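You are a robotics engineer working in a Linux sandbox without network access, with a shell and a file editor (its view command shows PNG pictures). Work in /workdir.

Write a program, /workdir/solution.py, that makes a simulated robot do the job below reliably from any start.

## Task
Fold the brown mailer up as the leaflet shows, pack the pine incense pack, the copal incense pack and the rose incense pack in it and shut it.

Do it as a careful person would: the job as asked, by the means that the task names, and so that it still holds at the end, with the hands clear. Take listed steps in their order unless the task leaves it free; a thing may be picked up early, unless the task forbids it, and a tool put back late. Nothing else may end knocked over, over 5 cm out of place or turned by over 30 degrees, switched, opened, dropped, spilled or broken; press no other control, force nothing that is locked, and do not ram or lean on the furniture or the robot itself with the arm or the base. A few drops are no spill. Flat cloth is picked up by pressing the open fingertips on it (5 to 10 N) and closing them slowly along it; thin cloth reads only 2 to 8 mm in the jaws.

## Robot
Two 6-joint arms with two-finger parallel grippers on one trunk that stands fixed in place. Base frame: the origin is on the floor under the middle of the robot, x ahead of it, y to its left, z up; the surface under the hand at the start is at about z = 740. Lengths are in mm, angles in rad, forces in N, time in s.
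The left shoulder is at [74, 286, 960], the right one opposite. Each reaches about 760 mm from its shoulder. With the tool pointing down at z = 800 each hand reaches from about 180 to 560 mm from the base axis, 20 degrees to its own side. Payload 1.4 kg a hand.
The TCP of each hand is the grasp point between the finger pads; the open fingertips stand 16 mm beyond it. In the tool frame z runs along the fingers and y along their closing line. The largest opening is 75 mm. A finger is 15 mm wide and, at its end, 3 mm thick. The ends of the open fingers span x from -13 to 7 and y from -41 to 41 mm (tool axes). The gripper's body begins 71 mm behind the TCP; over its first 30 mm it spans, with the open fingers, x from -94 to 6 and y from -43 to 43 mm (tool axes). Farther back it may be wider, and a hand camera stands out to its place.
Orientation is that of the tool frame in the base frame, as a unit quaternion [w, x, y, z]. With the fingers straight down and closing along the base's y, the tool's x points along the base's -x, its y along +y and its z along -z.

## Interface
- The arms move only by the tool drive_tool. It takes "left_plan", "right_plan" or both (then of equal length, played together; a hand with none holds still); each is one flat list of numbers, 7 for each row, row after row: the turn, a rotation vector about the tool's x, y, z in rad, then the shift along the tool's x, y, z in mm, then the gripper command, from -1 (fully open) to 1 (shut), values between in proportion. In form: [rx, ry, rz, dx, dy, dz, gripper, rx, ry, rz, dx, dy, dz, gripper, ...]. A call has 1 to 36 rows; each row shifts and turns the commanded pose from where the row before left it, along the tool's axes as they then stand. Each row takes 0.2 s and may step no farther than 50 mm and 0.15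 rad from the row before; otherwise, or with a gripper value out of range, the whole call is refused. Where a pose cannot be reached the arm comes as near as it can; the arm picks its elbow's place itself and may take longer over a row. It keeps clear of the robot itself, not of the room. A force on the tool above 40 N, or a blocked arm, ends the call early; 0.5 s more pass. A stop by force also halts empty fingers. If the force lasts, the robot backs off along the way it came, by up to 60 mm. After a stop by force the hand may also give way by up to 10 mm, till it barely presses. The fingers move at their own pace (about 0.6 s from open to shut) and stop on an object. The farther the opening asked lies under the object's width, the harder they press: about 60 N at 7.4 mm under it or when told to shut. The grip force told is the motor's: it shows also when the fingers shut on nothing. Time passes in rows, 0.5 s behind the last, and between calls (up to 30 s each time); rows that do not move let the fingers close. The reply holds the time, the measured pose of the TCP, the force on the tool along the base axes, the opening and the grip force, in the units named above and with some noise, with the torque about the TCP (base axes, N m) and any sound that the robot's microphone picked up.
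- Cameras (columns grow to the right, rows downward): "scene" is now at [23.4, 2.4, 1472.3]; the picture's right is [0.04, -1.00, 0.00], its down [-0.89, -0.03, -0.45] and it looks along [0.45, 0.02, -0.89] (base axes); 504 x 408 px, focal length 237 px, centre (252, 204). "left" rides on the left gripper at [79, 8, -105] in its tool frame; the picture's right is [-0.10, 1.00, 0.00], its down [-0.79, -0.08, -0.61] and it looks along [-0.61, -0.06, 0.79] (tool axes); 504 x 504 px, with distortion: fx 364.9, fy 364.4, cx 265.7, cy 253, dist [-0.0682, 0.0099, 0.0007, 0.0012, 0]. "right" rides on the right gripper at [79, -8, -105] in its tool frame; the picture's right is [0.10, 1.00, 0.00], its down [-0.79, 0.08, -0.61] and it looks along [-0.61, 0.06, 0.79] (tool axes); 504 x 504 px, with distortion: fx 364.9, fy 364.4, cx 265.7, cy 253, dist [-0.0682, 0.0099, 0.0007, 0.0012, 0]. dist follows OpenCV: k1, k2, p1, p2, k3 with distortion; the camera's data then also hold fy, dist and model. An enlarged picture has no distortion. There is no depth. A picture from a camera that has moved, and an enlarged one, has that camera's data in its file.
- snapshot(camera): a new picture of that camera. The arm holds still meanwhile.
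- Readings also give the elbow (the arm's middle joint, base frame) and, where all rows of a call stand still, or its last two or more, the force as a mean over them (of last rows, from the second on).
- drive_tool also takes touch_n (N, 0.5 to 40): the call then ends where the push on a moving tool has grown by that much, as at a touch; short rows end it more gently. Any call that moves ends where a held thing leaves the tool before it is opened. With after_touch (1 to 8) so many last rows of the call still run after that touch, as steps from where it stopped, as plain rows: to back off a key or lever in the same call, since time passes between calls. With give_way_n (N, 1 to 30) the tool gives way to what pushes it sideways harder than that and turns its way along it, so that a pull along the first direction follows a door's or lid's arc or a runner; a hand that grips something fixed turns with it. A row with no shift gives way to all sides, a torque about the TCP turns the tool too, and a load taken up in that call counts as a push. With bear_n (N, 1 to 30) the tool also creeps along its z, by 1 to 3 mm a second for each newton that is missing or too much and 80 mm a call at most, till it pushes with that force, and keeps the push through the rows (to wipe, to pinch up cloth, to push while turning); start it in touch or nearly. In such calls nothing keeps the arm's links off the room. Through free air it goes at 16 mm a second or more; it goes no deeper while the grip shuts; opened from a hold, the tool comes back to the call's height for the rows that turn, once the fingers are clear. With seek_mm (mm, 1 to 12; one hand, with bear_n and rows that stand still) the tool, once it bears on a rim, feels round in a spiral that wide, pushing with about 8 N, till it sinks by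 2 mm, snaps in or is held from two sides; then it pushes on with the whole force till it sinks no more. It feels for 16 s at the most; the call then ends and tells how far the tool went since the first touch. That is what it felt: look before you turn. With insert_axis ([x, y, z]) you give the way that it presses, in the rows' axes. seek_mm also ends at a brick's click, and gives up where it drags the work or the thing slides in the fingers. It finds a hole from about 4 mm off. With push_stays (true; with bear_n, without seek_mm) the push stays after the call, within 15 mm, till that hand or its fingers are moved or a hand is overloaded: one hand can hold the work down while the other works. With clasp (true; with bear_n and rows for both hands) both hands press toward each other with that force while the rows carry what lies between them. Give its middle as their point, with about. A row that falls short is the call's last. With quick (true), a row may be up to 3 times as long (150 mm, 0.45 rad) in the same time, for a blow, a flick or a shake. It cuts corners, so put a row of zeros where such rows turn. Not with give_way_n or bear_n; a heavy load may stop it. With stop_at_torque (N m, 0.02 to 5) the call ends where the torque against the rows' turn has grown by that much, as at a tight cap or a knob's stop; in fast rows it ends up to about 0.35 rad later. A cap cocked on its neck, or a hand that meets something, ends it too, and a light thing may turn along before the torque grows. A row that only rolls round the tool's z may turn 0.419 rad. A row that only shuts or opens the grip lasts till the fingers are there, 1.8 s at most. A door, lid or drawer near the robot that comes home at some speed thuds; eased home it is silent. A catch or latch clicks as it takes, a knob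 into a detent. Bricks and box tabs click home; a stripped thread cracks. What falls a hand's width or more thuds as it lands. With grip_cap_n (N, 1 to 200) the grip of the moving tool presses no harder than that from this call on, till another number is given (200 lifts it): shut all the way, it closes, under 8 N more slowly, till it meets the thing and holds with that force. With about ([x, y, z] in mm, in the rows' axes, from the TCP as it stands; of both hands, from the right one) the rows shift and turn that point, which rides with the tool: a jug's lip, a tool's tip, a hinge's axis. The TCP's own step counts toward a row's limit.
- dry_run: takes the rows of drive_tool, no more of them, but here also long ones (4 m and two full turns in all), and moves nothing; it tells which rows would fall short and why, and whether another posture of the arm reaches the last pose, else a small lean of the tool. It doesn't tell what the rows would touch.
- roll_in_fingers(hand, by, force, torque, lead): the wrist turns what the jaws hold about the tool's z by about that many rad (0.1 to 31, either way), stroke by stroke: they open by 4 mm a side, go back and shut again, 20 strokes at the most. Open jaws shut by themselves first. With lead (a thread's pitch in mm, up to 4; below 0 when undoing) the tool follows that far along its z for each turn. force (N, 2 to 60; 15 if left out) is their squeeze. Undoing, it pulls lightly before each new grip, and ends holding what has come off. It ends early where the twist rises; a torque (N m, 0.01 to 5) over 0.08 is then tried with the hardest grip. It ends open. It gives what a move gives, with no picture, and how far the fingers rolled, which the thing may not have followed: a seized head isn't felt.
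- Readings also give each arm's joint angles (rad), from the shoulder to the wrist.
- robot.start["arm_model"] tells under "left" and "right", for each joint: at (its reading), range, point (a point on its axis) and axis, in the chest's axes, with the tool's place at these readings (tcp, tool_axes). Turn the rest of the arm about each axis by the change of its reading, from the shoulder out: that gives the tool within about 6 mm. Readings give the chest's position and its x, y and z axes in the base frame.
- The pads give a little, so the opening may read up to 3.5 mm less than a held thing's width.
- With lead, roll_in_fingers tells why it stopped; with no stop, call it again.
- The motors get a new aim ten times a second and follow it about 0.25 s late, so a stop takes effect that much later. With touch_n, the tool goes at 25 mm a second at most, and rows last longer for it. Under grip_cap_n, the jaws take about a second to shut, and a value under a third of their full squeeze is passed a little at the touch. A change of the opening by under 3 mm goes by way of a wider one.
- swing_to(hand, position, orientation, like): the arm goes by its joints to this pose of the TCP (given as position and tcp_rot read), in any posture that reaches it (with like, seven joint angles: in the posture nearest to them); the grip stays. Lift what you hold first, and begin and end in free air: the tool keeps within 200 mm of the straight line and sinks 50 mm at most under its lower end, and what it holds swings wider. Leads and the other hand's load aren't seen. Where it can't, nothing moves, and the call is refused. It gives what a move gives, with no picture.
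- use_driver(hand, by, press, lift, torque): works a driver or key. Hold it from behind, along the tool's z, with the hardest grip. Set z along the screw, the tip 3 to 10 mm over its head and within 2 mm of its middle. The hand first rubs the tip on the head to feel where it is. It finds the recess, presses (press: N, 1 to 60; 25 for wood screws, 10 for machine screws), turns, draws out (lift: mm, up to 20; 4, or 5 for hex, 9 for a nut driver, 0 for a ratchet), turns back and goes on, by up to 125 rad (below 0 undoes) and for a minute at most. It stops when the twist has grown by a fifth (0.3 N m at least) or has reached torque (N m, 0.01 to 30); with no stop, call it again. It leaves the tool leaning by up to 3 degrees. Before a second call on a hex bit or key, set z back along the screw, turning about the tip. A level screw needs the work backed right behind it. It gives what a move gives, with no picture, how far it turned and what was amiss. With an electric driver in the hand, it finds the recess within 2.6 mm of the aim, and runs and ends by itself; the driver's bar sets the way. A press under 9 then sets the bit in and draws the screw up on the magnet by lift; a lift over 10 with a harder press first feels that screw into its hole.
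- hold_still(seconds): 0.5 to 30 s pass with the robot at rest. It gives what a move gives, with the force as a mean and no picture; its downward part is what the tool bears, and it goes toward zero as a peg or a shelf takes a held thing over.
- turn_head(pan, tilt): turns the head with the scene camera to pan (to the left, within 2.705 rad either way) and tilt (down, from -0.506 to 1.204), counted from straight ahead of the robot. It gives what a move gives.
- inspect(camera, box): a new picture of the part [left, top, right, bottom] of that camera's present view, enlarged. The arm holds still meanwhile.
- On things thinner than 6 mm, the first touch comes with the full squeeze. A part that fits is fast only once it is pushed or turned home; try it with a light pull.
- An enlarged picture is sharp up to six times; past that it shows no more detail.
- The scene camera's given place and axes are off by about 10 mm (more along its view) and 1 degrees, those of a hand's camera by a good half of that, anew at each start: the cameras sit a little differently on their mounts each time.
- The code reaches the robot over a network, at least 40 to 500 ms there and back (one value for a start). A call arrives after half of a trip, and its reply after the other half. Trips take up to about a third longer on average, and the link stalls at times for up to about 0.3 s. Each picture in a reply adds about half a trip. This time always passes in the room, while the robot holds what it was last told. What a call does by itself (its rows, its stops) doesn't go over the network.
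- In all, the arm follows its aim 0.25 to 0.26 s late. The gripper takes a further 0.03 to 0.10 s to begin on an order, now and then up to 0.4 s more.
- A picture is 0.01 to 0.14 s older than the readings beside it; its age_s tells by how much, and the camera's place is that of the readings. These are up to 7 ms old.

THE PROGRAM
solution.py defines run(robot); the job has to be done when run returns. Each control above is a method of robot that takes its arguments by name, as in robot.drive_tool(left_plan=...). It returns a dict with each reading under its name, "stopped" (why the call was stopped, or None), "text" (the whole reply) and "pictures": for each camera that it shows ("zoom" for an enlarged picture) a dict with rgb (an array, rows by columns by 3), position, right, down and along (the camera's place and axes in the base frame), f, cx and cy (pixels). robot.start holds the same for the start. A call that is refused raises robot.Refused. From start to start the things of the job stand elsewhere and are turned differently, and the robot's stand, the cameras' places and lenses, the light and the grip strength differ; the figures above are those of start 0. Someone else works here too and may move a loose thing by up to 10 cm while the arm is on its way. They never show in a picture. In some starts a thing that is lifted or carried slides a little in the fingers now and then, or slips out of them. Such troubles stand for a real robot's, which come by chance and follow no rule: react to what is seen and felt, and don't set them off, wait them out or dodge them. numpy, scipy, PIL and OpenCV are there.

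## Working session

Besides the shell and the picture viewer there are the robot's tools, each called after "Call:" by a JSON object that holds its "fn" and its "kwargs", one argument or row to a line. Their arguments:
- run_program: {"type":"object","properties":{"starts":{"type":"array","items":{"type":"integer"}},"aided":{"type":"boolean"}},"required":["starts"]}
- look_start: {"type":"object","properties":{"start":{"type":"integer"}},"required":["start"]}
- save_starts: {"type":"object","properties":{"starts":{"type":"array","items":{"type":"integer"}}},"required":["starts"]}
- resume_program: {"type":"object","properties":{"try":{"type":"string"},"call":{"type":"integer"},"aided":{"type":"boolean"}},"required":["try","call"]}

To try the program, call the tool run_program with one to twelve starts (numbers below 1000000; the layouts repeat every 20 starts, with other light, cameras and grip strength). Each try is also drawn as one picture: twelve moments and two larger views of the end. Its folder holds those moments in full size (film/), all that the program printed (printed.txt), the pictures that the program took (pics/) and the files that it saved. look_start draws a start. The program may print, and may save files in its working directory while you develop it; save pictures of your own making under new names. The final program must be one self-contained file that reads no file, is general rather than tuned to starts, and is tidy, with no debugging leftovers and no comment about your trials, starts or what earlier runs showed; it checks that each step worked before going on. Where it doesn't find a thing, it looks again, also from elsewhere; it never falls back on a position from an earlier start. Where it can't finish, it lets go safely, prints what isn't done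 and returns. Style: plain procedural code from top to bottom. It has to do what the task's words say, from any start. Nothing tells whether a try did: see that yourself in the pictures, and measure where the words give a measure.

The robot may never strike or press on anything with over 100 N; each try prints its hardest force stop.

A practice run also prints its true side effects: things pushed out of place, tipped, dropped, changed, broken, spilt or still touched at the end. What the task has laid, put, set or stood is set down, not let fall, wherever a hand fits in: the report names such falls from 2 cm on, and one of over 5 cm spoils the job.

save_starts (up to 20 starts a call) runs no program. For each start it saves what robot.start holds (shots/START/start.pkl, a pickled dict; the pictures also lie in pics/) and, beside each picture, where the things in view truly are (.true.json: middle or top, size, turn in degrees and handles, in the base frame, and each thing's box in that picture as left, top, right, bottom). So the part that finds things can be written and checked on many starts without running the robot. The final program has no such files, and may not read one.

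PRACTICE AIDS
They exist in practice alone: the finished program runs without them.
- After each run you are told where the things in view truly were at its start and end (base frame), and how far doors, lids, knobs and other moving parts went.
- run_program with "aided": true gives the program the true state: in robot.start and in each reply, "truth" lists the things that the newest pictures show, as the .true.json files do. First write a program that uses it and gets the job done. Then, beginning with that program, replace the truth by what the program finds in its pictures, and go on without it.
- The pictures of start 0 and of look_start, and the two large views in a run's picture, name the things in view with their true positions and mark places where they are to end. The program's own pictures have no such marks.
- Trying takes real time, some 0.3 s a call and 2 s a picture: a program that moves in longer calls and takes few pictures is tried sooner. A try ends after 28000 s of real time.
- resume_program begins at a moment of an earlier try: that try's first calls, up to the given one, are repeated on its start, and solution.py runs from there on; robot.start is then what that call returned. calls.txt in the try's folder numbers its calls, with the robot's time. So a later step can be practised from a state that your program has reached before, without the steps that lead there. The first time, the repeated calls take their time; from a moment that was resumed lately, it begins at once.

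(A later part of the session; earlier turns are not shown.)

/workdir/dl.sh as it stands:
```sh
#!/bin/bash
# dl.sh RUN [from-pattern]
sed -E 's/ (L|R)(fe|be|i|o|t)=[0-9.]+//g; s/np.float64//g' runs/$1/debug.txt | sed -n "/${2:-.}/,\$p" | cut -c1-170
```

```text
truly, at the start (base frame, mm): brown mailer middle [365.0, 4.0, 741.0], turned -93.0 degrees; pine incense pack middle [397.0, 336.0, 748.0], turned -79.0 degrees; brown mailer inside top [369.0, 4.0, 743.0], turned -93.0 degrees; copal incense pack middle [611.0, -210.0, 748.0], turned -64.0 degrees; rose incense pack middle [531.0, -310.0, 748.0], turned 91.0 degrees; mould wall middle [315.0, -455.0, 763.0], turned -90.0 degrees; mould wall middle [346.0, -455.0, 763.0], turned -90.0 degrees; mould wall middle [377.0, -455.0, 763.0], turned -90.0 degrees; mould wall middle [408.0, -455.0, 763.0], turned -90.0 degrees; brown mailer left front ear middle [290.0, 138.0, 741.0], turned to -0.0 degrees (shut 90.0, open 0.0); brown mailer left outer wall middle [372.0, 153.0, 741.0], turned to -0.0 degrees (shut 90.0, open 0.0); rammer middle [446.0, -455.0, 771.0], turned -90.0 degrees; parts rack middle [420.0, -455.0, 749.0], turned -90.0 degrees; brown mailer left wall top middle [374.0, 192.0, 741.0], turned to -0.0 degrees (shut 90.0, open 0.0); brown mailer front wall middle [282.0, 8.0, 741.0], turned to 0.0 degrees (shut 90.0, open 0.0); rammer middle [486.0, -455.0, 771.0], turned -90.0 degrees
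truly, at the end (base frame, mm): brown mailer middle [361.0, 1.0, 741.0], turned -96.0 degrees; pine incense pack middle [388.0, -1.0, 751.0], turned 174.0 degrees; mould wall middle [346.0, -455.0, 763.0], turned -90.0 degrees; mould wall middle [315.0, -455.0, 763.0], turned -90.0 degrees; mould wall middle [377.0, -455.0, 763.0], turned -90.0 degrees; mould wall middle [408.0, -455.0, 763.0], turned -90.0 degrees; rammer middle [446.0, -455.0, 771.0], turned -90.0 degrees; parts rack middle [420.0, -455.0, 749.0], turned -90.0 degrees; rammer middle [486.0, -455.0, 771.0], turned -90.0 degrees; brown mailer right wall top middle [349.0, -109.0, 813.0], turned to 87.6 degrees (shut 90.0, open 0.0); brown mailer left wall top middle [373.0, 110.0, 813.0], turned to 87.4 degrees (shut 90.0, open 0.0); rammer middle [526.0, -455.0, 771.0], turned -90.0 degrees; brown mailer right outer wall middle [348.0, -112.0, 777.0], turned to 89.6 degrees (shut 90.0, open 0.0); brown mailer left front ear middle [343.0, 113.0, 777.0], turned to 89.4 degrees (shut 90.0, open 0.0); brown mailer left outer wall middle [373.0, 114.0, 777.0], turned to 89.6 degrees (shut 90.0, open 0.0); brown mailer right inner wall middle [349.0, -105.0, 778.0], turned to 91.9 degrees (shut 90.0, open 0.0)
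truly, parts that move: brown mailer left front ear turns from 90 (shut) to 0 (open) degrees: -0 at the start, -0 to 118.4 on the way, 89.4 at the end; brown mailer left outer wall turns from 90 (shut) to 0 (open) degrees: -0 at the start, -0.2 to 90.1 on the way, 89.6 at the end; brown mailer left wall top turns from 90 (shut) to 0 (open) degrees: -0 at the start, -3.4 to 90.3 on the way, 87.4 at the end; brown mailer front wall turns from 90 (shut) to 0 (open) degrees: 0 at the start, 0 to 108.9 on the way, 83.9 at the end; brown mailer right inner wall turns from 90 (shut) to 0 (open) degrees: -0 at the start, -0 to 151.3 on the way, 91.9 at the end; brown mailer left inner wall turns from 90 (shut) to 0 (open) degrees: -0 at the start, -0 to 144.7 on the way, 92 at the end; brown mailer right wall top turns from 90 (shut) to 0 (open) degrees: -0 at the start, -2.2 to 91.1 on the way, 87.6 at the end; brown mailer left back ear turns from 90 (shut) to 0 (open) degrees: 0 at the start, -0.2 to 115.8 on the way, 89.4 at the end
The mailer is folded, packed and shut.

start 231: the program ran to its end; ended at 991 s after 567 calls; force stops 2, the hardest at 40 N; side effects: none; picture: runs/081_start231/film.png
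truly, at the start (base frame, mm): brown mailer middle [309.0, 12.0, 741.0], turned -75.0 degrees; pine incense pack middle [444.0, 290.0, 748.0], turned -70.0 degrees; brown mailer inside top [312.0, 13.0, 743.0], turned -75.0 degrees; copal incense pack middle [556.0, -206.0, 748.0], turned -87.0 degrees; rose incense pack middle [500.0, -268.0, 748.0], turned -91.0 degrees; mould wall middle [315.0, -455.0, 763.0], turned -90.0 degrees; mould wall middle [346.0, -455.0, 763.0], turned -90.0 degrees; mould wall middle [377.0, -455.0, 763.0], turned -90.0 degrees; brown mailer left front ear middle [195.0, 117.0, 741.0], turned to -0.0 degrees (shut 90.0, open 0.0); brown mailer left outer wall middle [269.0, 156.0, 741.0], turned to -0.0 degrees (shut 90.0, open 0.0); brown mailer front wall middle [229.0, -10.0, 741.0], turned to -0.0 degrees (shut 90.0, open 0.0); mould wall middle [408.0, -455.0, 763.0], turned -90.0 degrees; brown mailer left wall top middle [259.0, 193.0, 741.0], turned to -0.0 degrees (shut 90.0, open 0.0); brown mailer left back ear middle [352.0, 160.0, 741.0], turned to 0.0 degrees (shut 90.0, open 0.0); brown mailer back wall middle [389.0, 34.0, 741.0], turned to -0.0 degrees (shut 90.0, open 0.0); parts rack middle [420.0, -455.0, 749.0], turned -90.0 degrees
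truly, at the end (base frame, mm): brown mailer middle [369.0, 5.0, 741.0], turned -95.0 degrees; pine incense pack middle [382.0, 13.0, 751.0], turned 173.0 degrees; copal incense pack middle [373.0, 10.0, 767.0], turned -7.0 degrees; mould wall middle [346.0, -455.0, 763.0], turned -90.0 degrees; mould wall middle [315.0, -455.0, 763.0], turned -90.0 degrees; mould wall middle [377.0, -455.0, 763.0], turned -90.0 degrees; mould wall middle [408.0, -455.0, 763.0], turned -90.0 degrees; rammer middle [446.0, -455.0, 771.0], turned -90.0 degrees; parts rack middle [420.0, -455.0, 749.0], turned -90.0 degrees; rammer middle [486.0, -455.0, 771.0], turned -90.0 degrees; brown mailer right wall top middle [360.0, -105.0, 813.0], turned to 87.1 degrees (shut 90.0, open 0.0); brown mailer left wall top middle [377.0, 115.0, 813.0], turned to 87.8 degrees (shut 90.0, open 0.0); rammer middle [526.0, -455.0, 771.0], turned -90.0 degrees; brown mailer left front ear middle [347.0, 118.0, 778.0], turned to 89.3 degrees (shut 90.0, open 0.0); brown mailer right outer wall middle [360.0, -108.0, 777.0], turned to 89.6 degrees (shut 90.0, open 0.0); brown mailer left outer wall middle [378.0, 119.0, 777.0], turned to 89.6 degrees (shut 90.0, open 0.0)
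truly, parts that move: brown mailer left front ear turns from 90 (shut) to 0 (open) degrees: -0 at the start, -0 to 114.1 on the way, 89.3 at the end; brown mailer left outer wall turns from 90 (shut) to 0 (open) degrees: -0 at the start, -0.1 to 90.1 on the way, 89.6 at the end; brown mailer front wall turns from 90 (shut) to 0 (open) degrees: -0 at the start, -0 to 108.8 on the way, 83 at the end; brown mailer left wall top turns from 90 (shut) to 0 (open) degrees: -0 at the start, -2.4 to 88.8 on the way, 87.8 at the end; brown mailer left back ear turns from 90 (shut) to 0 (open) degrees: 0 at the start, 0 to 116.8 on the way, 89.4 at the end; brown mailer back wall turns from 90 (shut) to 0 (open) degrees: -0 at the start, -0.5 to 105.3 on the way, 91 at the end; brown mailer left inner wall turns from 90 (shut) to 0 (open) degrees: -0 at the start, -0 to 143.8 on the way, 91.6 at the end; brown mailer right inner wall turns from 90 (shut) to 0 (open) degrees: -0 at the start, -0 to 145 on the way, 92.3 at the end
The mailer is folded, packed and shut.

start 232: the program ran to its end; ended at 898 s after 531 calls; force stops 1, the hardest at 40 N; side effects: none; picture: runs/081_start232/film.png
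truly, at the start (base frame, mm): brown mailer middle [238.0, -99.0, 741.0], turned -86.0 degrees; pine incense pack middle [351.0, 266.0, 748.0], turned -86.0 degrees; brown mailer inside top [242.0, -99.0, 743.0], turned -86.0 degrees; copal incense pack middle [463.0, -284.0, 748.0], turned -71.0 degrees; rose incense pack middle [450.0, -368.0, 748.0], turned -91.0 degrees; brown mailer right back ear middle [329.0, -223.0, 741.0], turned to 0.0 degrees (shut 90.0, open 0.0); brown mailer right lid wing middle [410.0, -214.0, 741.0], turned to 0.0 degrees (shut 90.0, open 0.0); brown mailer left back ear middle [309.0, 38.0, 741.0], turned to 0.0 degrees (shut 90.0, open 0.0); brown mailer right inner wall middle [255.0, -324.0, 741.0], turned to -0.0 degrees (shut 90.0, open 0.0); brown mailer left outer wall middle [227.0, 50.0, 741.0], turned to -0.0 degrees (shut 90.0, open 0.0); brown mailer right wall top middle [252.0, -286.0, 741.0], turned to -0.0 degrees (shut 90.0, open 0.0); brown mailer left wall top middle [224.0, 88.0, 741.0], turned to -0.0 degrees (shut 90.0, open 0.0); brown mailer right outer wall middle [249.0, -248.0, 741.0], turned to -0.0 degrees (shut 90.0, open 0.0); brown mailer back wall middle [321.0, -93.0, 741.0], turned to -0.0 degrees (shut 90.0, open 0.0); brown mailer left inner wall middle [221.0, 126.0, 741.0], turned to -0.0 degrees (shut 90.0, open 0.0); brown mailer left lid wing middle [391.0, 41.0, 741.0], turned to 0.0 degrees (shut 90.0, open 0.0)
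truly, at the end (base frame, mm): brown mailer middle [372.0, 4.0, 741.0], turned -94.0 degrees; pine incense pack middle [381.0, 1.0, 751.0], turned 177.0 degrees; mould wall middle [327.0, -555.0, 763.0], turned -90.0 degrees; brown mailer left wall top middle [381.0, 114.0, 813.0], turned to 88.4 degrees (shut 90.0, open 0.0); mould wall middle [358.0, -555.0, 763.0], turned -90.0 degrees; mould wall middle [296.0, -555.0, 763.0], turned -90.0 degrees; brown mailer right wall top middle [364.0, -106.0, 813.0], turned to 87.4 degrees (shut 90.0, open 0.0); rammer middle [396.0, -555.0, 771.0], turned -90.0 degrees; mould wall middle [265.0, -555.0, 763.0], turned -90.0 degrees; brown mailer left front ear middle [351.0, 116.0, 777.0], turned to 89.4 degrees (shut 90.0, open 0.0); brown mailer left outer wall middle [381.0, 117.0, 777.0], turned to 89.6 degrees (shut 90.0, open 0.0); parts rack middle [370.0, -555.0, 749.0], turned -90.0 degrees; brown mailer right outer wall middle [364.0, -110.0, 777.0], turned to 89.6 degrees (shut 90.0, open 0.0); blue t-shirt middle [439.0, 540.0, 742.0], its own corners (two of the hem, then the upper outer ends) [[179.0, 722.0, 742.0], [179.0, 358.0, 743.0], [566.0, 265.0, 743.0], [566.0, 815.0, 743.0]], the middle of its top edge [663.0, 540.0, 742.0], 100% lying open; brown mailer right front ear middle [334.0, -104.0, 777.0], turned to 89.4 degrees (shut 90.0, open 0.0); brown mailer left inner wall middle [381.0, 110.0, 778.0], turned to 91.0 degrees (shut 90.0, open 0.0)
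truly, parts that move: brown mailer right back ear turns from 90 (shut) to 0 (open) degrees: 0 at the start, -0.1 to 122.5 on the way, 89.4 at the end; brown mailer right lid wing turns from 90 (shut) to 0 (open) degrees: 0 at the start, 0 to 172 on the way, 91.5 at the end; brown mailer left back ear turns from 90 (shut) to 0 (open) degrees: 0 at the start, 0 to 117.2 on the way, 89.4 at the end; brown mailer right inner wall turns from 90 (shut) to 0 (open) degrees: -0 at the start, -0 to 146.6 on the way, 92 at the end; brown mailer left outer wall turns from 90 (shut) to 0 (open) degrees: -0 at the start, -0.2 to 90.1 on the way, 89.6 at the end; brown mailer right wall top turns from 90 (shut) to 0 (open) degrees: -0 at the start, -2.4 to 89.8 on the way, 87.4 at the end; brown mailer left wall top turns from 90 (shut) to 0 (open) degrees: -0 at the start, -2.3 to 91.1 on the way, 88.4 at the end; brown mailer right outer wall turns from 90 (shut) to 0 (open) degrees: -0 at the start, -0.2 to 90.1 on the way, 89.6 at the end
The mailer is folded, packed and shut.

start 234: the program ran to its end; ended at 1102 s after 578 calls; force stops 3, the hardest at 40 N; side effects: none; picture: runs/081_start234/film.png
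truly, at the start (base frame, mm): brown mailer middle [305.0, 37.0, 741.0], turned -86.0 degrees; pine incense pack middle [347.0, 356.0, 748.0], turned -111.0 degrees; brown mailer inside top [309.0, 37.0, 743.0], turned -86.0 degrees; copal incense pack middle [481.0, -186.0, 748.0], turned -91.0 degrees; rose incense pack middle [399.0, -271.0, 748.0], turned -93.0 degrees; brown mailer left back ear middle [377.0, 173.0, 741.0], turned to 0.0 degrees (shut 90.0, open 0.0); brown mailer right inner wall middle [322.0, -188.0, 741.0], turned to -0.0 degrees (shut 90.0, open 0.0); brown mailer right wall top middle [319.0, -150.0, 741.0], turned to -0.0 degrees (shut 90.0, open 0.0); brown mailer right outer wall middle [316.0, -112.0, 741.0], turned to -0.0 degrees (shut 90.0, open 0.0); brown mailer left outer wall middle [295.0, 186.0, 741.0], turned to -0.0 degrees (shut 90.0, open 0.0); brown mailer left lid wing middle [459.0, 176.0, 741.0], turned to 0.0 degrees (shut 90.0, open 0.0); brown mailer left wall top middle [292.0, 224.0, 741.0], turned to -0.0 degrees (shut 90.0, open 0.0); brown mailer right back ear middle [396.0, -87.0, 741.0], turned to 0.0 degrees (shut 90.0, open 0.0); brown mailer left inner wall middle [289.0, 262.0, 741.0], turned to -0.0 degrees (shut 90.0, open 0.0); brown mailer back wall middle [388.0, 43.0, 741.0], turned to -0.0 degrees (shut 90.0, open 0.0); brown mailer right front ear middle [234.0, -99.0, 741.0], turned to -0.0 degrees (shut 90.0, open 0.0)
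truly, at the end (base frame, mm): brown mailer middle [365.0, 0.0, 741.0], turned -89.0 degrees; pine incense pack middle [372.0, -7.0, 751.0], turned -180.0 degrees; brown mailer inside top [369.0, 0.0, 743.0], turned -89.0 degrees; mould wall middle [327.0, -455.0, 763.0], turned -90.0 degrees; mould wall middle [358.0, -455.0, 763.0], turned -90.0 degrees; mould wall middle [296.0, -455.0, 763.0], turned -90.0 degrees; rammer middle [396.0, -455.0, 771.0], turned -90.0 degrees; mould wall middle [265.0, -455.0, 763.0], turned -90.0 degrees; parts rack middle [370.0, -455.0, 749.0], turned -90.0 degrees; rammer middle [436.0, -455.0, 771.0], turned -90.0 degrees; rammer middle [476.0, -455.0, 771.0], turned -90.0 degrees; brown mailer right wall top middle [367.0, -110.0, 813.0], turned to 85.8 degrees (shut 90.0, open 0.0); brown mailer left wall top middle [363.0, 110.0, 813.0], turned to 87.2 degrees (shut 90.0, open 0.0); brown mailer right outer wall middle [367.0, -114.0, 777.0], turned to 89.6 degrees (shut 90.0, open 0.0); brown mailer left outer wall middle [363.0, 113.0, 777.0], turned to 89.6 degrees (shut 90.0, open 0.0); brown mailer left front ear middle [337.0, 109.0, 775.0], turned to 89.4 degrees (shut 90.0, open 0.0)
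truly, parts that move: brown mailer left back ear turns from 90 (shut) to 0 (open) degrees: 0 at the start, -1.5 to 121.8 on the way, 89.4 at the end; brown mailer right inner wall turns from 90 (shut) to 0 (open) degrees: -0 at the start, -0 to 145.5 on the way, 93.6 at the end; brown mailer right wall top turns from 90 (shut) to 0 (open) degrees: -0 at the start, -2.3 to 89.1 on the way, 85.8 at the end; brown mailer right outer wall turns from 90 (shut) to 0 (open) degrees: -0 at the start, -0.2 to 90.1 on the way, 89.6 at the end; brown mailer left outer wall turns from 90 (shut) to 0 (open) degrees: -0 at the start, -0.2 to 90.3 on the way, 89.6 at the end; brown mailer left lid wing turns from 90 (shut) to 0 (open) degrees: 0 at the start, 0 to 172 on the way, 93.1 at the end; brown mailer left wall top turns from 90 (shut) to 0 (open) degrees: -0 at the start, -1.6 to 91.3 on the way, 87.2 at the end; brown mailer right back ear turns from 90 (shut) to 0 (open) degrees: 0 at the start, 0 to 114.8 on the way, 89.4 at the end
The mailer is folded, packed and shut.

start 238: the program ran to its end; ended at 1070 s after 513 calls; force stops 1, the hardest at 40 N; side effects: none; picture: runs/081_start238/film.png
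truly, at the start (base frame, mm): brown mailer middle [314.0, 29.0, 741.0], turned -79.0 degrees; pine incense pack middle [361.0, 328.0, 748.0], turned -89.0 degrees; brown mailer inside top [318.0, 30.0, 743.0], turned -79.0 degrees; copal incense pack middle [570.0, -182.0, 748.0], turned -103.0 degrees; rose incense pack middle [576.0, -272.0, 748.0], turned 101.0 degrees; mould wall middle [315.0, -455.0, 763.0], turned -90.0 degrees; mould wall middle [346.0, -455.0, 763.0], turned -90.0 degrees; mould wall middle [377.0, -455.0, 763.0], turned -90.0 degrees; mould wall middle [408.0, -455.0, 763.0], turned -90.0 degrees; rammer middle [446.0, -455.0, 771.0], turned -90.0 degrees; parts rack middle [420.0, -455.0, 749.0], turned -90.0 degrees; rammer middle [486.0, -455.0, 771.0], turned -90.0 degrees; brown mailer left front ear middle [209.0, 141.0, 741.0], turned to -0.0 degrees (shut 90.0, open 0.0); brown mailer front wall middle [233.0, 13.0, 741.0], turned to -0.0 degrees (shut 90.0, open 0.0); brown mailer left outer wall middle [285.0, 175.0, 741.0], turned to -0.0 degrees (shut 90.0, open 0.0); brown mailer left wall top middle [277.0, 213.0, 741.0], turned to -0.0 degrees (shut 90.0, open 0.0)
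truly, at the end (base frame, mm): brown mailer middle [363.0, 2.0, 741.0], turned -93.0 degrees; pine incense pack middle [374.0, -7.0, 751.0], turned 177.0 degrees; mould wall middle [315.0, -455.0, 763.0], turned -90.0 degrees; mould wall middle [346.0, -455.0, 763.0], turned -90.0 degrees; mould wall middle [377.0, -455.0, 763.0], turned -90.0 degrees; mould wall middle [408.0, -455.0, 763.0], turned -90.0 degrees; rammer middle [446.0, -455.0, 771.0], turned -90.0 degrees; parts rack middle [420.0, -455.0, 749.0], turned -90.0 degrees; rammer middle [486.0, -455.0, 771.0], turned -90.0 degrees; brown mailer right wall top middle [356.0, -108.0, 813.0], turned to 87.5 degrees (shut 90.0, open 0.0); brown mailer left wall top middle [369.0, 112.0, 813.0], turned to 86.8 degrees (shut 90.0, open 0.0); rammer middle [526.0, -455.0, 771.0], turned -90.0 degrees; brown mailer right outer wall middle [356.0, -112.0, 777.0], turned to 89.6 degrees (shut 90.0, open 0.0); brown mailer left outer wall middle [370.0, 115.0, 777.0], turned to 89.6 degrees (shut 90.0, open 0.0); brown mailer right front ear middle [327.0, -106.0, 777.0], turned to 89.4 degrees (shut 90.0, open 0.0); brown mailer right inner wall middle [357.0, -104.0, 778.0], turned to 91.9 degrees (shut 90.0, open 0.0)
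truly, parts that move: brown mailer left front ear turns from 90 (shut) to 0 (open) degrees: -0 at the start, -0 to 112.4 on the way, 89.4 at the end; brown mailer front wall turns from 90 (shut) to 0 (open) degrees: -0 at the start, -0 to 110.1 on the way, 85.6 at the end; brown mailer left outer wall turns from 90 (shut) to 0 (open) degrees: -0 at the start, -0.2 to 90.1 on the way, 89.6 at the end; brown mailer left wall top turns from 90 (shut) to 0 (open) degrees: -0 at the start, -3.4 to 91.8 on the way, 86.8 at the end; brown mailer left inner wall turns from 90 (shut) to 0 (open) degrees: -0 at the start, -0 to 145.5 on the way, 92.6 at the end; brown mailer right inner wall turns from 90 (shut) to 0 (open) degrees: -0 at the start, -0 to 145.7 on the way, 91.9 at the end; brown mailer left back ear turns from 90 (shut) to 0 (open) degrees: 0 at the start, 0 to 114.2 on the way, 89.4 at the end; brown mailer back wall turns from 90 (shut) to 0 (open) degrees: -0 at the start, -0.4 to 107.3 on the way, 91.1 at the end
The mailer is folded, packed and shut.

start 242: the program ran to its end; ended at 958 s after 513 calls; force stops 2, the hardest at 40 N; side effects: none; picture: runs/081_start242/film.png
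truly, at the start (base frame, mm): brown mailer middle [278.0, -76.0, 741.0], turned -118.0 degrees; pine incense pack middle [237.0, 232.0, 748.0], turned -112.0 degrees; brown mailer inside top [282.0, -78.0, 743.0], turned -118.0 degrees; copal incense pack middle [495.0, -312.0, 748.0], turned 92.0 degrees; rose incense pack middle [464.0, -369.0, 748.0], turned -91.0 degrees; brown mailer front wall middle [205.0, -38.0, 741.0], turned to -0.0 degrees (shut 90.0, open 0.0); brown mailer right lid wing middle [364.0, -265.0, 741.0], turned to 0.0 degrees (shut 90.0, open 0.0); brown mailer left front ear middle [267.0, 77.0, 741.0], turned to -0.0 degrees (shut 90.0, open 0.0); brown mailer left outer wall middle [347.0, 56.0, 741.0], turned to -0.0 degrees (shut 90.0, open 0.0); brown mailer right back ear middle [290.0, -230.0, 741.0], turned to 0.0 degrees (shut 90.0, open 0.0); brown mailer back wall middle [352.0, -115.0, 741.0], turned to -0.0 degrees (shut 90.0, open 0.0); brown mailer left wall top middle [365.0, 90.0, 741.0], turned to -0.0 degrees (shut 90.0, open 0.0); brown mailer left back ear middle [411.0, 2.0, 741.0], turned to 0.0 degrees (shut 90.0, open 0.0); brown mailer right wall top middle [192.0, -243.0, 741.0], turned to -0.0 degrees (shut 90.0, open 0.0); brown mailer right inner wall middle [174.0, -276.0, 741.0], turned to -0.0 degrees (shut 90.0, open 0.0); brown mailer right outer wall middle [210.0, -208.0, 741.0], turned to -0.0 degrees (shut 90.0, open 0.0)
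truly, at the end (base frame, mm): brown mailer middle [379.0, -10.0, 741.0], turned -95.0 degrees; pine incense pack middle [387.0, -19.0, 751.0], turned 175.0 degrees; brown mailer inside top [383.0, -11.0, 743.0], turned -95.0 degrees; mould wall middle [327.0, -555.0, 763.0], turned -90.0 degrees; mould wall middle [358.0, -555.0, 763.0], turned -90.0 degrees; mould wall middle [296.0, -555.0, 763.0], turned -90.0 degrees; brown mailer right wall top middle [369.0, -120.0, 813.0], turned to 88.3 degrees (shut 90.0, open 0.0); rammer middle [396.0, -555.0, 771.0], turned -90.0 degrees; mould wall middle [265.0, -555.0, 763.0], turned -90.0 degrees; parts rack middle [370.0, -555.0, 749.0], turned -90.0 degrees; brown mailer left wall top middle [389.0, 99.0, 813.0], turned to 87.0 degrees (shut 90.0, open 0.0); brown mailer right outer wall middle [369.0, -123.0, 777.0], turned to 89.6 degrees (shut 90.0, open 0.0); brown mailer right front ear middle [340.0, -117.0, 777.0], turned to 89.4 degrees (shut 90.0, open 0.0); rammer middle [436.0, -555.0, 771.0], turned -90.0 degrees; brown mailer right inner wall middle [370.0, -116.0, 778.0], turned to 91.2 degrees (shut 90.0, open 0.0); brown mailer right lid wing middle [373.0, -111.0, 785.0], turned to 92.8 degrees (shut 90.0, open 0.0)
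truly, parts that move: brown mailer front wall turns from 90 (shut) to 0 (open) degrees: -0 at the start, -0 to 112.1 on the way, 85.7 at the end; brown mailer right lid wing turns from 90 (shut) to 0 (open) degrees: 0 at the start, 0 to 172 on the way, 92.8 at the end; brown mailer left front ear turns from 90 (shut) to 0 (open) degrees: -0 at the start, -1.3 to 114.5 on the way, 89.4 at the end; brown mailer left outer wall turns from 90 (shut) to 0 (open) degrees: -0 at the start, -0.2 to 90.1 on the way, 89.6 at the end; brown mailer right back ear turns from 90 (shut) to 0 (open) degrees: 0 at the start, 0 to 113.8 on the way, 89.4 at the end; brown mailer back wall turns from 90 (shut) to 0 (open) degrees: -0 at the start, -0.4 to 107.4 on the way, 91.1 at the end; brown mailer left wall top turns from 90 (shut) to 0 (open) degrees: -0 at the start, -2 to 90.4 on the way, 87 at the end; brown mailer left back ear turns from 90 (shut) to 0 (open) degrees: 0 at the start, 0 to 123.2 on the way, 89.4 at the end
The mailer is folded, packed and shut.

start 249: the program ran to its end; ended at 1058 s after 538 calls; force stops 0; side effects: none; picture: runs/081_start249/film.png
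truly, at the start (base frame, mm): brown mailer middle [303.0, -95.0, 741.0], turned -90.0 degrees; pine incense pack middle [250.0, 259.0, 748.0], turned -83.0 degrees; brown mailer inside top [307.0, -95.0, 743.0], turned -90.0 degrees; copal incense pack middle [486.0, -298.0, 748.0], turned -96.0 degrees; rose incense pack middle [450.0, -368.0, 748.0], turned -91.0 degrees; brown mailer left front ear middle [222.0, 37.0, 741.0], turned to -0.0 degrees (shut 90.0, open 0.0); brown mailer left outer wall middle [304.0, 54.0, 741.0], turned to -0.0 degrees (shut 90.0, open 0.0); brown mailer left wall top middle [304.0, 93.0, 741.0], turned to -0.0 degrees (shut 90.0, open 0.0); brown mailer front wall middle [220.0, -94.0, 741.0], turned to -0.0 degrees (shut 90.0, open 0.0); brown mailer right outer wall middle [302.0, -244.0, 741.0], turned to -0.0 degrees (shut 90.0, open 0.0); brown mailer right wall top middle [301.0, -283.0, 741.0], turned to -0.0 degrees (shut 90.0, open 0.0); brown mailer left back ear middle [385.0, 35.0, 741.0], turned to 0.0 degrees (shut 90.0, open 0.0); brown mailer left inner wall middle [304.0, 131.0, 741.0], turned to -0.0 degrees (shut 90.0, open 0.0); brown mailer right inner wall middle [301.0, -320.0, 741.0], turned to -0.0 degrees (shut 90.0, open 0.0); brown mailer right back ear middle [383.0, -226.0, 741.0], turned to 0.0 degrees (shut 90.0, open 0.0); brown mailer right front ear middle [220.0, -225.0, 741.0], turned to -0.0 degrees (shut 90.0, open 0.0)
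truly, at the end (base frame, mm): brown mailer middle [363.0, 7.0, 741.0], turned -90.0 degrees; pine incense pack middle [367.0, 1.0, 751.0], turned 179.0 degrees; brown mailer inside top [367.0, 7.0, 743.0], turned -90.0 degrees; brown mailer left wall top middle [363.0, 118.0, 813.0], turned to 86.0 degrees (shut 90.0, open 0.0); mould wall middle [327.0, -555.0, 763.0], turned -90.0 degrees; mould wall middle [358.0, -555.0, 763.0], turned -90.0 degrees; brown mailer right wall top middle [362.0, -103.0, 813.0], turned to 86.1 degrees (shut 90.0, open 0.0); mould wall middle [296.0, -555.0, 763.0], turned -90.0 degrees; rammer middle [396.0, -555.0, 771.0], turned -90.0 degrees; mould wall middle [265.0, -555.0, 763.0], turned -90.0 degrees; brown mailer left outer wall middle [363.0, 121.0, 777.0], turned to 89.6 degrees (shut 90.0, open 0.0); brown mailer left front ear middle [333.0, 118.0, 777.0], turned to 89.4 degrees (shut 90.0, open 0.0); parts rack middle [370.0, -555.0, 749.0], turned -90.0 degrees; brown mailer right outer wall middle [362.0, -106.0, 777.0], turned to 89.6 degrees (shut 90.0, open 0.0); blue t-shirt middle [439.0, 540.0, 742.0], its own corners (two of the hem, then the upper outer ends) [[179.0, 722.0, 742.0], [179.0, 358.0, 743.0], [566.0, 265.0, 743.0], [566.0, 815.0, 743.0]], the middle of its top edge [663.0, 540.0, 742.0], 100% lying open; brown mailer left inner wall middle [363.0, 114.0, 778.0], turned to 93.4 degrees (shut 90.0, open 0.0)
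truly, parts that move: brown mailer left front ear turns from 90 (shut) to 0 (open) degrees: -0 at the start, -0 to 109.9 on the way, 89.4 at the end; brown mailer left outer wall turns from 90 (shut) to 0 (open) degrees: -0 at the start, -0.2 to 90.2 on the way, 89.6 at the end; brown mailer left wall top turns from 90 (shut) to 0 (open) degrees: -0 at the start, -3.7 to 89.3 on the way, 86 at the end; brown mailer front wall turns from 90 (shut) to 0 (open) degrees: -0 at the start, -0 to 109.1 on the way, 84.6 at the end; brown mailer right outer wall turns from 90 (shut) to 0 (open) degrees: -0 at the start, -0.1 to 90.2 on the way, 89.6 at the end; brown mailer right wall top turns from 90 (shut) to 0 (open) degrees: -0 at the start, -2.9 to 89.5 on the way, 86.1 at the end; brown mailer left back ear turns from 90 (shut) to 0 (open) degrees: 0 at the start, 0 to 108.9 on the way, 89.4 at the end; brown mailer left inner wall turns from 90 (shut) to 0 (open) degrees: -0 at the start, -0 to 147.3 on the way, 93.4 at the end
The mailer is folded, packed and shut.
```

```bash
cd /workdir; for s in 221 226 234 249; do echo "--- $s"; ./dl.sh 081_start$s "forced" | cut -c1-170 | grep -v "^   top\|cradle (1\|cradle (2\|cradle (8\|lid [678]"; done; for s in 221 224 226 227 231 232 234 238 242 249; do echo $s $(grep -a -c "== lowering" runs/081_start$s/debug.txt) $(grep -a forced runs/081_start$s/debug.txt | cut -c1-25) $(grep -a "== front" runs/081_start$s/debug.txt | tail -1); grep -a "   front \[" runs/081_start$s/debug.txt | tail -1; done
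```

```text
--- 221
   forced 49.3 3.7 B=91.1 F=81.4 Lw=91.9 LID=30.3 Rw=93.6 TUCK=121.0 | 376 -2 741 yaw -96 tilt 0
   cradle (43, 116) [6.4 1.3 4.8] 49.0 B=91.1 F=81.3 Lw=91.9 LID=32.6 Rw=93.6 TUCK=122.8 | 376 -1 741 yaw -95 tilt 0
   cradle (49, 116) [4.6 2.3 3. ] 43.3 B=91.1 F=81.2 Lw=91.9 LID=41.0 Rw=93.6 TUCK=125.2 | 376 0 741 yaw -96 tilt 0
   cradle (55, 115) [-0.9  2.5  2.8] 45.3 B=91.1 F=81.1 Lw=91.9 LID=48.7 Rw=93.6 TUCK=117.4 | 376 0 741 yaw -96 tilt 0
   cradle (61, 113) [-3.9  1.1  0.4] 45.3 B=91.1 F=81.1 Lw=91.9 LID=58.0 Rw=93.6 TUCK=110.7 | 376 0 741 yaw -96 tilt 0
   lid 90 [ 3.7  1.7 -6.5] B=91.1 F=79.3 Lw=91.8 LID=91.8 Rw=93.6 TUCK=87.5 | 378 0 741 yaw -95 tilt 0
      live F=79.3 Lw=91.8 LID=76.3 Rw=93.6 TUCK=97.0 | 377 -1 741 yaw -95 tilt 0
   locate [-0.9  1.6 -0. ] {'lid': 72, 'tuck': 86, 'back': 90} missed 0.001
   true | 377 -1 741 yaw -95 tilt 0 | mine [370.1  -0.1  -5. ]
== front {'front': (79.0), 'lid': (78.0)} 913s call 497
   front [-47.9  -9.8  54.6] [ 1.1  4.8 70.8] B=91.1 F=89.3 Lw=91.8 LID=91.9 Rw=93.6 TUCK=87.8 | 377 -1 741 yaw -95 tilt 0
      live B=91.1 F=85.1 Lw=91.8 LID=90.9 Rw=93.6 TUCK=88.6 | 377 -1 741 yaw -95 tilt 0
   locate [-0.1  0.1  0. ] {'back': 90, 'lid': 88} missed 0.001
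   true | 377 -1 741 yaw -95 tilt 0 | mine [370.   0.  -5.]
== front {'front': (82.0), 'lid': (89.0)} 955s call 518
   front [-47.4  -9.2  54.9] [ 0.5  5.5 70.6] B=91.1 F=89.3 Lw=91.8 LID=91.8 Rw=93.6 TUCK=87.8 | 377 -1 741 yaw -95 tilt 0
      live B=91.1 F=84.3 Lw=91.8 LID=90.1 Rw=93.6 TUCK=89.2 | 377 -1 741 yaw -95 tilt 0
   locate [ 0.1 -0.1  0. ] {'back': 90, 'lid': 87} missed 0.001
   true | 377 -1 741 yaw -95 tilt 0 | mine [370.1  -0.1  -5. ]
== front {'front': (82.0), 'lid': (89.0)} 997s call 539
--- 226
   forced 48.3 3.4 B=91.1 F=81.9 Lw=91.2 LID=32.0 Rw=93.8 TUCK=121.7 | 386 1 741 yaw -93 tilt 0
   cradle (43, 116) [ 4.1 -0.5  1.2] 49.4 B=91.1 F=81.8 Lw=91.2 LID=33.9 Rw=93.8 TUCK=123.7 | 385 1 741 yaw -93 tilt 0
   cradle (49, 116) [0.6 1.2 3.3] 45.2 B=91.1 F=81.7 Lw=91.2 LID=40.6 Rw=93.8 TUCK=123.2 | 384 2 741 yaw -93 tilt 0
   cradle (55, 115) [0.2 1.1 3.9] 45.6 B=91.1 F=81.6 Lw=91.2 LID=44.5 Rw=93.8 TUCK=121.9 | 384 2 741 yaw -93 tilt 0
   cradle (61, 113) [-5.   0.5  0.7] 45.2 B=91.1 F=81.6 Lw=91.2 LID=56.3 Rw=93.8 TUCK=114.1 | 384 2 741 yaw -93 tilt 0
   lid 90 [ 2.7  0.8 -6. ] B=91.0 F=79.7 Lw=91.2 LID=91.9 Rw=93.8 TUCK=87.5 | 385 2 741 yaw -93 tilt 0
      live F=79.7 Lw=91.2 LID=76.9 Rw=93.8 TUCK=96.9 | 384 1 741 yaw -93 tilt 0
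   locate [-4.6  1.4 -0.3] {'lid': 66, 'tuck': 85, 'back': 91} missed 0.003
   true | 384 1 741 yaw -93 tilt 0 | mine [376.5   0.6  -3.4]
== front {'front': (79.0), 'lid': (79.0)} 872s call 486
   front [-47.7 -10.2  52.6] [ 3.1  6.  69.9] B=91.0 F=89.3 Lw=91.2 LID=91.9 Rw=93.8 TUCK=87.7 | 384 1 741 yaw -93 tilt 0
      live B=91.0 F=82.9 Lw=91.2 LID=88.5 Rw=93.8 TUCK=90.5 | 384 1 741 yaw -93 tilt 0
   locate [-0.1 -0.3 -0. ] {'back': 90, 'lid': 88} missed 0.002
   true | 384 1 741 yaw -93 tilt 0 | mine [376.4   0.3  -3.5]
== front {'front': (81.0), 'lid': (90.0)} 914s call 507
   front [-47.5 -10.1  54.7] [ 2.2  8.1 70. ] B=91.1 F=89.3 Lw=91.2 LID=91.8 Rw=93.8 TUCK=87.8 | 384 1 741 yaw -93 tilt 0
      live B=91.1 F=82.9 Lw=91.2 LID=88.5 Rw=93.8 TUCK=90.5 | 384 1 741 yaw -93 tilt 0
   locate [-0. -0.  0.] {'back': 90, 'lid': 87} missed 0.003
   true | 384 1 741 yaw -93 tilt 0 | mine [376.4   0.3  -3.4]
== front {'front': (81.0), 'lid': (90.0)} 954s call 528
--- 234
   forced 62.8 46.7 B=91.1 F=82.0 Lw=93.3 LID=21.4 Rw=93.2 TUCK=106.5 | 371 -3 741 yaw -93 tilt 0
   cradle (43, 116) [4.5 0.  3.8] 62.6 B=91.1 F=81.9 Lw=93.3 LID=24.7 Rw=93.2 TUCK=107.2 | 370 -3 741 yaw -93 tilt 0
   locate [-14.4   3.9   3.3] {'lid': 15, 'tuck': 52, 'back': 91} missed 0.000
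   true Lw=93.2 Rw=93.1 | 360 0 741 yaw -89 tilt 0 | mine [364.9  -0.9   0.6]
   locate [-0.2 -0.  -0. ] {'left wing': 97, 'right wing': 96, 'back': 91, 'lid': 14} missed 0.000
== lowering the lid 979s call 513
   cradle (31, 116) [ 1.9 -1.1 -0.1] 48.6 B=90.6 F=81.6 Lw=93.2 LID=30.7 Rw=93.1 TUCK=115.7 | 360 0 741 yaw -89 tilt 0
   cradle (37, 116) [ 2.9 -1.5  1.2] 48.8 B=90.6 F=81.6 Lw=93.2 LID=35.0 Rw=93.1 TUCK=116.1 | 360 0 741 yaw -89 tilt 0
   cradle (43, 116) [ 1.6 -0.5  2.7] 48.8 B=90.7 F=81.6 Lw=93.2 LID=39.5 Rw=93.1 TUCK=116.2 | 360 0 741 yaw -89 tilt 0
   cradle (49, 116) [2.5 0.3 3.6] 47.8 B=91.1 F=81.5 Lw=93.2 LID=43.0 Rw=93.1 TUCK=118.3 | 361 0 741 yaw -89 tilt 0
   cradle (55, 115) [ 0.3 -0.   2. ] 45.6 B=91.1 F=81.5 Lw=93.2 LID=50.1 Rw=93.1 TUCK=116.4 | 360 0 741 yaw -89 tilt 0
   cradle (61, 113) [-1.1  0.2  3.4] 45.6 B=91.1 F=81.4 Lw=93.2 LID=55.0 Rw=93.1 TUCK=112.8 | 360 0 741 yaw -89 tilt 0
   lid 90 [ 5.   2.2 -5.5] B=91.1 F=79.3 Lw=93.2 LID=91.8 Rw=93.1 TUCK=87.5 | 362 1 741 yaw -89 tilt 0
      live B=91.1 F=79.3 Lw=93.2 LID=91.8 TUCK=87.6 | 362 1 741 yaw -89 tilt 0
   locate [ 1.5 -0.1 -0.1] {'lid': 66, 'tuck': 86, 'back': 90} missed 0.001
   true | 362 1 741 yaw -89 tilt 0 | mine [366.2  -1.    0.4]
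== front {'front': (79.0), 'lid': (94.0)} 1018s call 537
   !! 1033s right hand out of reach, approached as far as the arm can: row 2 (row 2: the arm would meet the robot's body; short by 18.0 mm and 0.0 rad)
STOPPED press_front out of reach, approached as far as the arm can: row 2 (row 2: the arm would meet the robot's body; short by 18.0 mm and 0.0 rad)
 left aim [ 8.  2. 80.] at [ 7.3  6.1 74. ] F [1.0, 1.1, 20.7] gap 0.0  
 right aim [-76.  -4.  56.] at [-81.2  -4.6  70. ] F [0.5, 0.2, 2.2] gap 0.0  
   locate [ 2.7 -0.6  0.4] {'back': 86, 'lid': 88} missed 0.001
   true | 365 0 741 yaw -89 tilt 0 | mine [368.9  -1.6   0.8]
== front {'front': (79.0), 'lid': (81.0)} 1057s call 555
   front [-46.9  -7.8  59.9] [ 0.5  8.5 72. ] B=89.5 F=91.0 Lw=93.1 LID=93.5 Rw=93.0 TUCK=86.1 | 365 0 741 yaw -89 tilt 0
      live B=89.4 F=90.8 Lw=93.1 LID=93.5 Rw=93.0 TUCK=86.0 | 365 0 741 yaw -89 tilt 0
   locate [-0.3  0.1  0. ] {'back': 88, 'lid': 87} missed 0.002
   true | 365 0 741 yaw -89 tilt 0 | mine [368.6  -1.5   0.9]
== front {'front': (90.0), 'lid': (92.0)} 1102s call 578
--- 249
   forced 62.6 51.9 B=91.1 F=81.6 Lw=93.7 LID=21.5 Rw=94.5 TUCK=104.2 | 374 4 741 yaw -94 tilt 0
   cradle (43, 116) [ 3.6 -0.2  2.5] 62.6 B=91.1 F=81.6 Lw=93.7 LID=24.8 Rw=94.5 TUCK=104.7 | 373 4 741 yaw -94 tilt 0
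   locate [-17.8   4.6   3.3] {'lid': 15, 'tuck': 52, 'back': 90} missed 0.002
   true Lw=93.7 Rw=94.5 | 362 8 741 yaw -90 tilt 0 | mine [359.5   5.3  -0.4]
   locate [ 0.1 -0.3 -0.1] {'left wing': 88, 'right wing': 103, 'back': 91, 'lid': 14} missed 0.000
== lowering the lid 970s call 492
   cradle (31, 116) [ 0.5 -1.1 -0.9] 48.6 B=90.9 F=81.4 Lw=93.9 LID=32.0 Rw=94.4 TUCK=114.2 | 363 7 741 yaw -90 tilt 0
   cradle (37, 116) [ 1.6 -1.5  1.3] 48.6 B=90.9 F=81.3 Lw=93.8 LID=35.3 Rw=94.4 TUCK=114.9 | 363 7 741 yaw -90 tilt 0
   cradle (43, 116) [ 1.1 -1.4  1.3] 48.8 B=90.9 F=81.3 Lw=93.8 LID=41.1 Rw=94.4 TUCK=115.0 | 363 7 741 yaw -90 tilt 0
   cradle (49, 116) [ 1.5 -0.6  1.6] 48.4 B=91.1 F=81.2 Lw=93.8 LID=44.6 Rw=94.4 TUCK=115.6 | 364 7 741 yaw -90 tilt 0
   cradle (55, 115) [ 2.4 -0.7  3.6] 45.2 B=91.1 F=81.2 Lw=93.8 LID=48.6 Rw=94.4 TUCK=116.6 | 363 7 741 yaw -90 tilt 0
   cradle (61, 113) [-4.8 -0.5 -1.4] 45.2 B=91.1 F=81.1 Lw=93.8 LID=61.7 Rw=94.4 TUCK=105.7 | 364 7 741 yaw -91 tilt 0
   lid 90 [ 3.9  0.4 -5.4] B=91.0 F=79.6 Lw=93.8 LID=91.9 Rw=94.4 TUCK=87.4 | 362 7 741 yaw -90 tilt 0
      live B=91.0 F=79.5 Lw=93.8 LID=91.9 TUCK=87.4 | 362 7 741 yaw -90 tilt 0
   locate [0.4 0.6 0.1] {'lid': 68, 'tuck': 85, 'back': 90} missed 0.002
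   true | 362 7 741 yaw -90 tilt 0 | mine [360.    5.5  -0.4]
== front {'front': (79.0), 'lid': (93.0)} 1012s call 516
   front [-48.1  -9.8  54.8] [ 0.6  9.5 70.8] B=91.1 F=89.3 Lw=93.8 LID=91.8 Rw=94.4 TUCK=87.8 | 362 7 741 yaw -90 tilt 0
      live B=91.1 F=84.8 Lw=93.8 LID=91.8 TUCK=87.7 | 363 7 741 yaw -90 tilt 0
   locate [ 0.  -0.3  0.1] {'back': 90, 'lid': 88} missed 0.001
   true | 363 7 741 yaw -90 tilt 0 | mine [360.1   5.3  -0.3]
== front {'front': (84.0), 'lid': (93.0)} 1058s call 538
221 1 forced 49.3 3.7 B=91.1 == front {'front': np.float64(82.0), 'lid': np.float64(89.0)} 997s call 539
   front [-47.4  -9.2  54.9] [ 0.5  5.5 70.6] B=91.1 F=89.3 Lbe=89.4 Li=91.8 Lw=91.8 Lo=89.6 Lt=87.6 LID=91.8 Rfe=89.4 Rw=93.6 TUCK=87.8 | 377 -1 741 yaw -95 tilt 0
224 2 forced 56.9 53.4 B=91. == front {'front': np.float64(85.0), 'lid': np.float64(94.0)} 956s call 531
   front [-48.4  -9.7  52. ] [ 0.6  9.9 71.4] B=91.1 F=89.3 Lbe=89.4 Li=99.0 Lw=93.8 Lt=80.4 LID=91.9 Rfe=89.4 Ri=99.0 Rw=94.0 TUCK=87.8 | 360 -2 741 yaw -97 tilt 0
226 1 forced 48.3 3.4 B=91.1 == front {'front': np.float64(81.0), 'lid': np.float64(90.0)} 954s call 528
   front [-47.5 -10.1  54.7] [ 2.2  8.1 70. ] B=91.1 F=89.3 Lbe=89.4 Li=92.3 Lw=91.2 Lo=89.6 Lt=87.1 LID=91.8 Rfe=89.4 Rw=93.8 TUCK=87.8 | 384 1 741 yaw -93 tilt 0
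227 1 forced 49.4 1.3 B=91.1 == front {'front': np.float64(83.0), 'lid': np.float64(94.0)} 934s call 482
   front [-47.9  -8.5  53.7] [ 1.6  4.2 70.3] B=91.1 F=89.3 Lbe=89.4 Li=101.2 Lw=92.5 Lo=89.7 Lt=78.1 LID=91.8 Rfe=89.4 Rw=93.3 TUCK=87.8 | 361 1 741 yaw -96 tilt 0
231 2 forced 47.5 3.4 B=91.1 == front {'front': np.float64(83.0), 'lid': np.float64(93.0)} 990s call 567
   front [-48.2  -9.2  55. ] [-2.1  7.4 71. ] B=91.1 F=89.3 Lbe=89.4 Li=91.8 Lw=92.8 Lo=89.6 Lt=87.6 LID=91.9 Rfe=89.4 Rw=93.4 TUCK=87.8 | 369 5 741 yaw -95 tilt 0
232 2 forced 63.4 50.6 B=91. == front {'front': np.float64(84.0), 'lid': np.float64(93.0)} 898s call 531
   front [-48.  -10.6  54.7] [ 3.1  7.1 70.9] B=91.1 F=89.3 Lbe=89.4 Li=97.8 Lw=93.0 Lt=81.6 LID=91.9 Rfe=89.4 Ri=98.0 Rw=91.5 TUCK=87.8 | 372 4 741 yaw -94 tilt 0
234 2 forced 62.8 46.7 B=91. == front {'front': np.float64(90.0), 'lid': np.float64(92.0)} 1102s call 578
   front [-46.9  -7.8  59.9] [ 0.5  8.5 72. ] B=89.5 F=91.0 Lbe=89.4 Li=96.6 Lw=93.1 Lo=89.7 Lt=82.8 LID=93.5 Rfe=89.4 Rw=93.0 TUCK=86.1 | 365 0 741 yaw -89 tilt 0
238 2 forced 58.0 48.5 B=91. == front {'front': np.float64(85.0), 'lid': np.float64(93.0)} 1069s call 513
   front [-48.6  -8.5  55.6] [-1.8  7.5 70.1] B=91.1 F=89.3 Lbe=89.4 Li=96.0 Lw=92.4 Lo=89.6 Lt=83.4 LID=91.8 Rfe=89.4 Rw=93.7 TUCK=87.8 | 363 2 741 yaw -93 tilt 0
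242 1 forced 49.6 3.4 B=91.1 == front {'front': np.float64(86.0), 'lid': np.float64(93.0)} 958s call 513
   front [-47.4 -11.   52.7] [ 0.8  6.4 69.3] B=91.1 F=89.3 Lbe=89.4 Li=98.0 Lw=93.5 Lt=81.4 LID=91.8 Rfe=89.4 Ri=97.9 Rw=92.8 TUCK=87.8 | 379 -10 741 yaw -95 tilt 0
249 2 forced 62.6 51.9 B=91. == front {'front': np.float64(84.0), 'lid': np.float64(93.0)} 1058s call 538
   front [-48.1  -9.8  54.8] [ 0.6  9.5 70.8] B=91.1 F=89.3 Lbe=89.4 Li=98.9 Lw=93.8 Lo=89.7 Lt=80.5 LID=91.8 Rfe=89.4 Rw=94.4 TUCK=87.8 | 362 7 741 yaw -90 tilt 0
```

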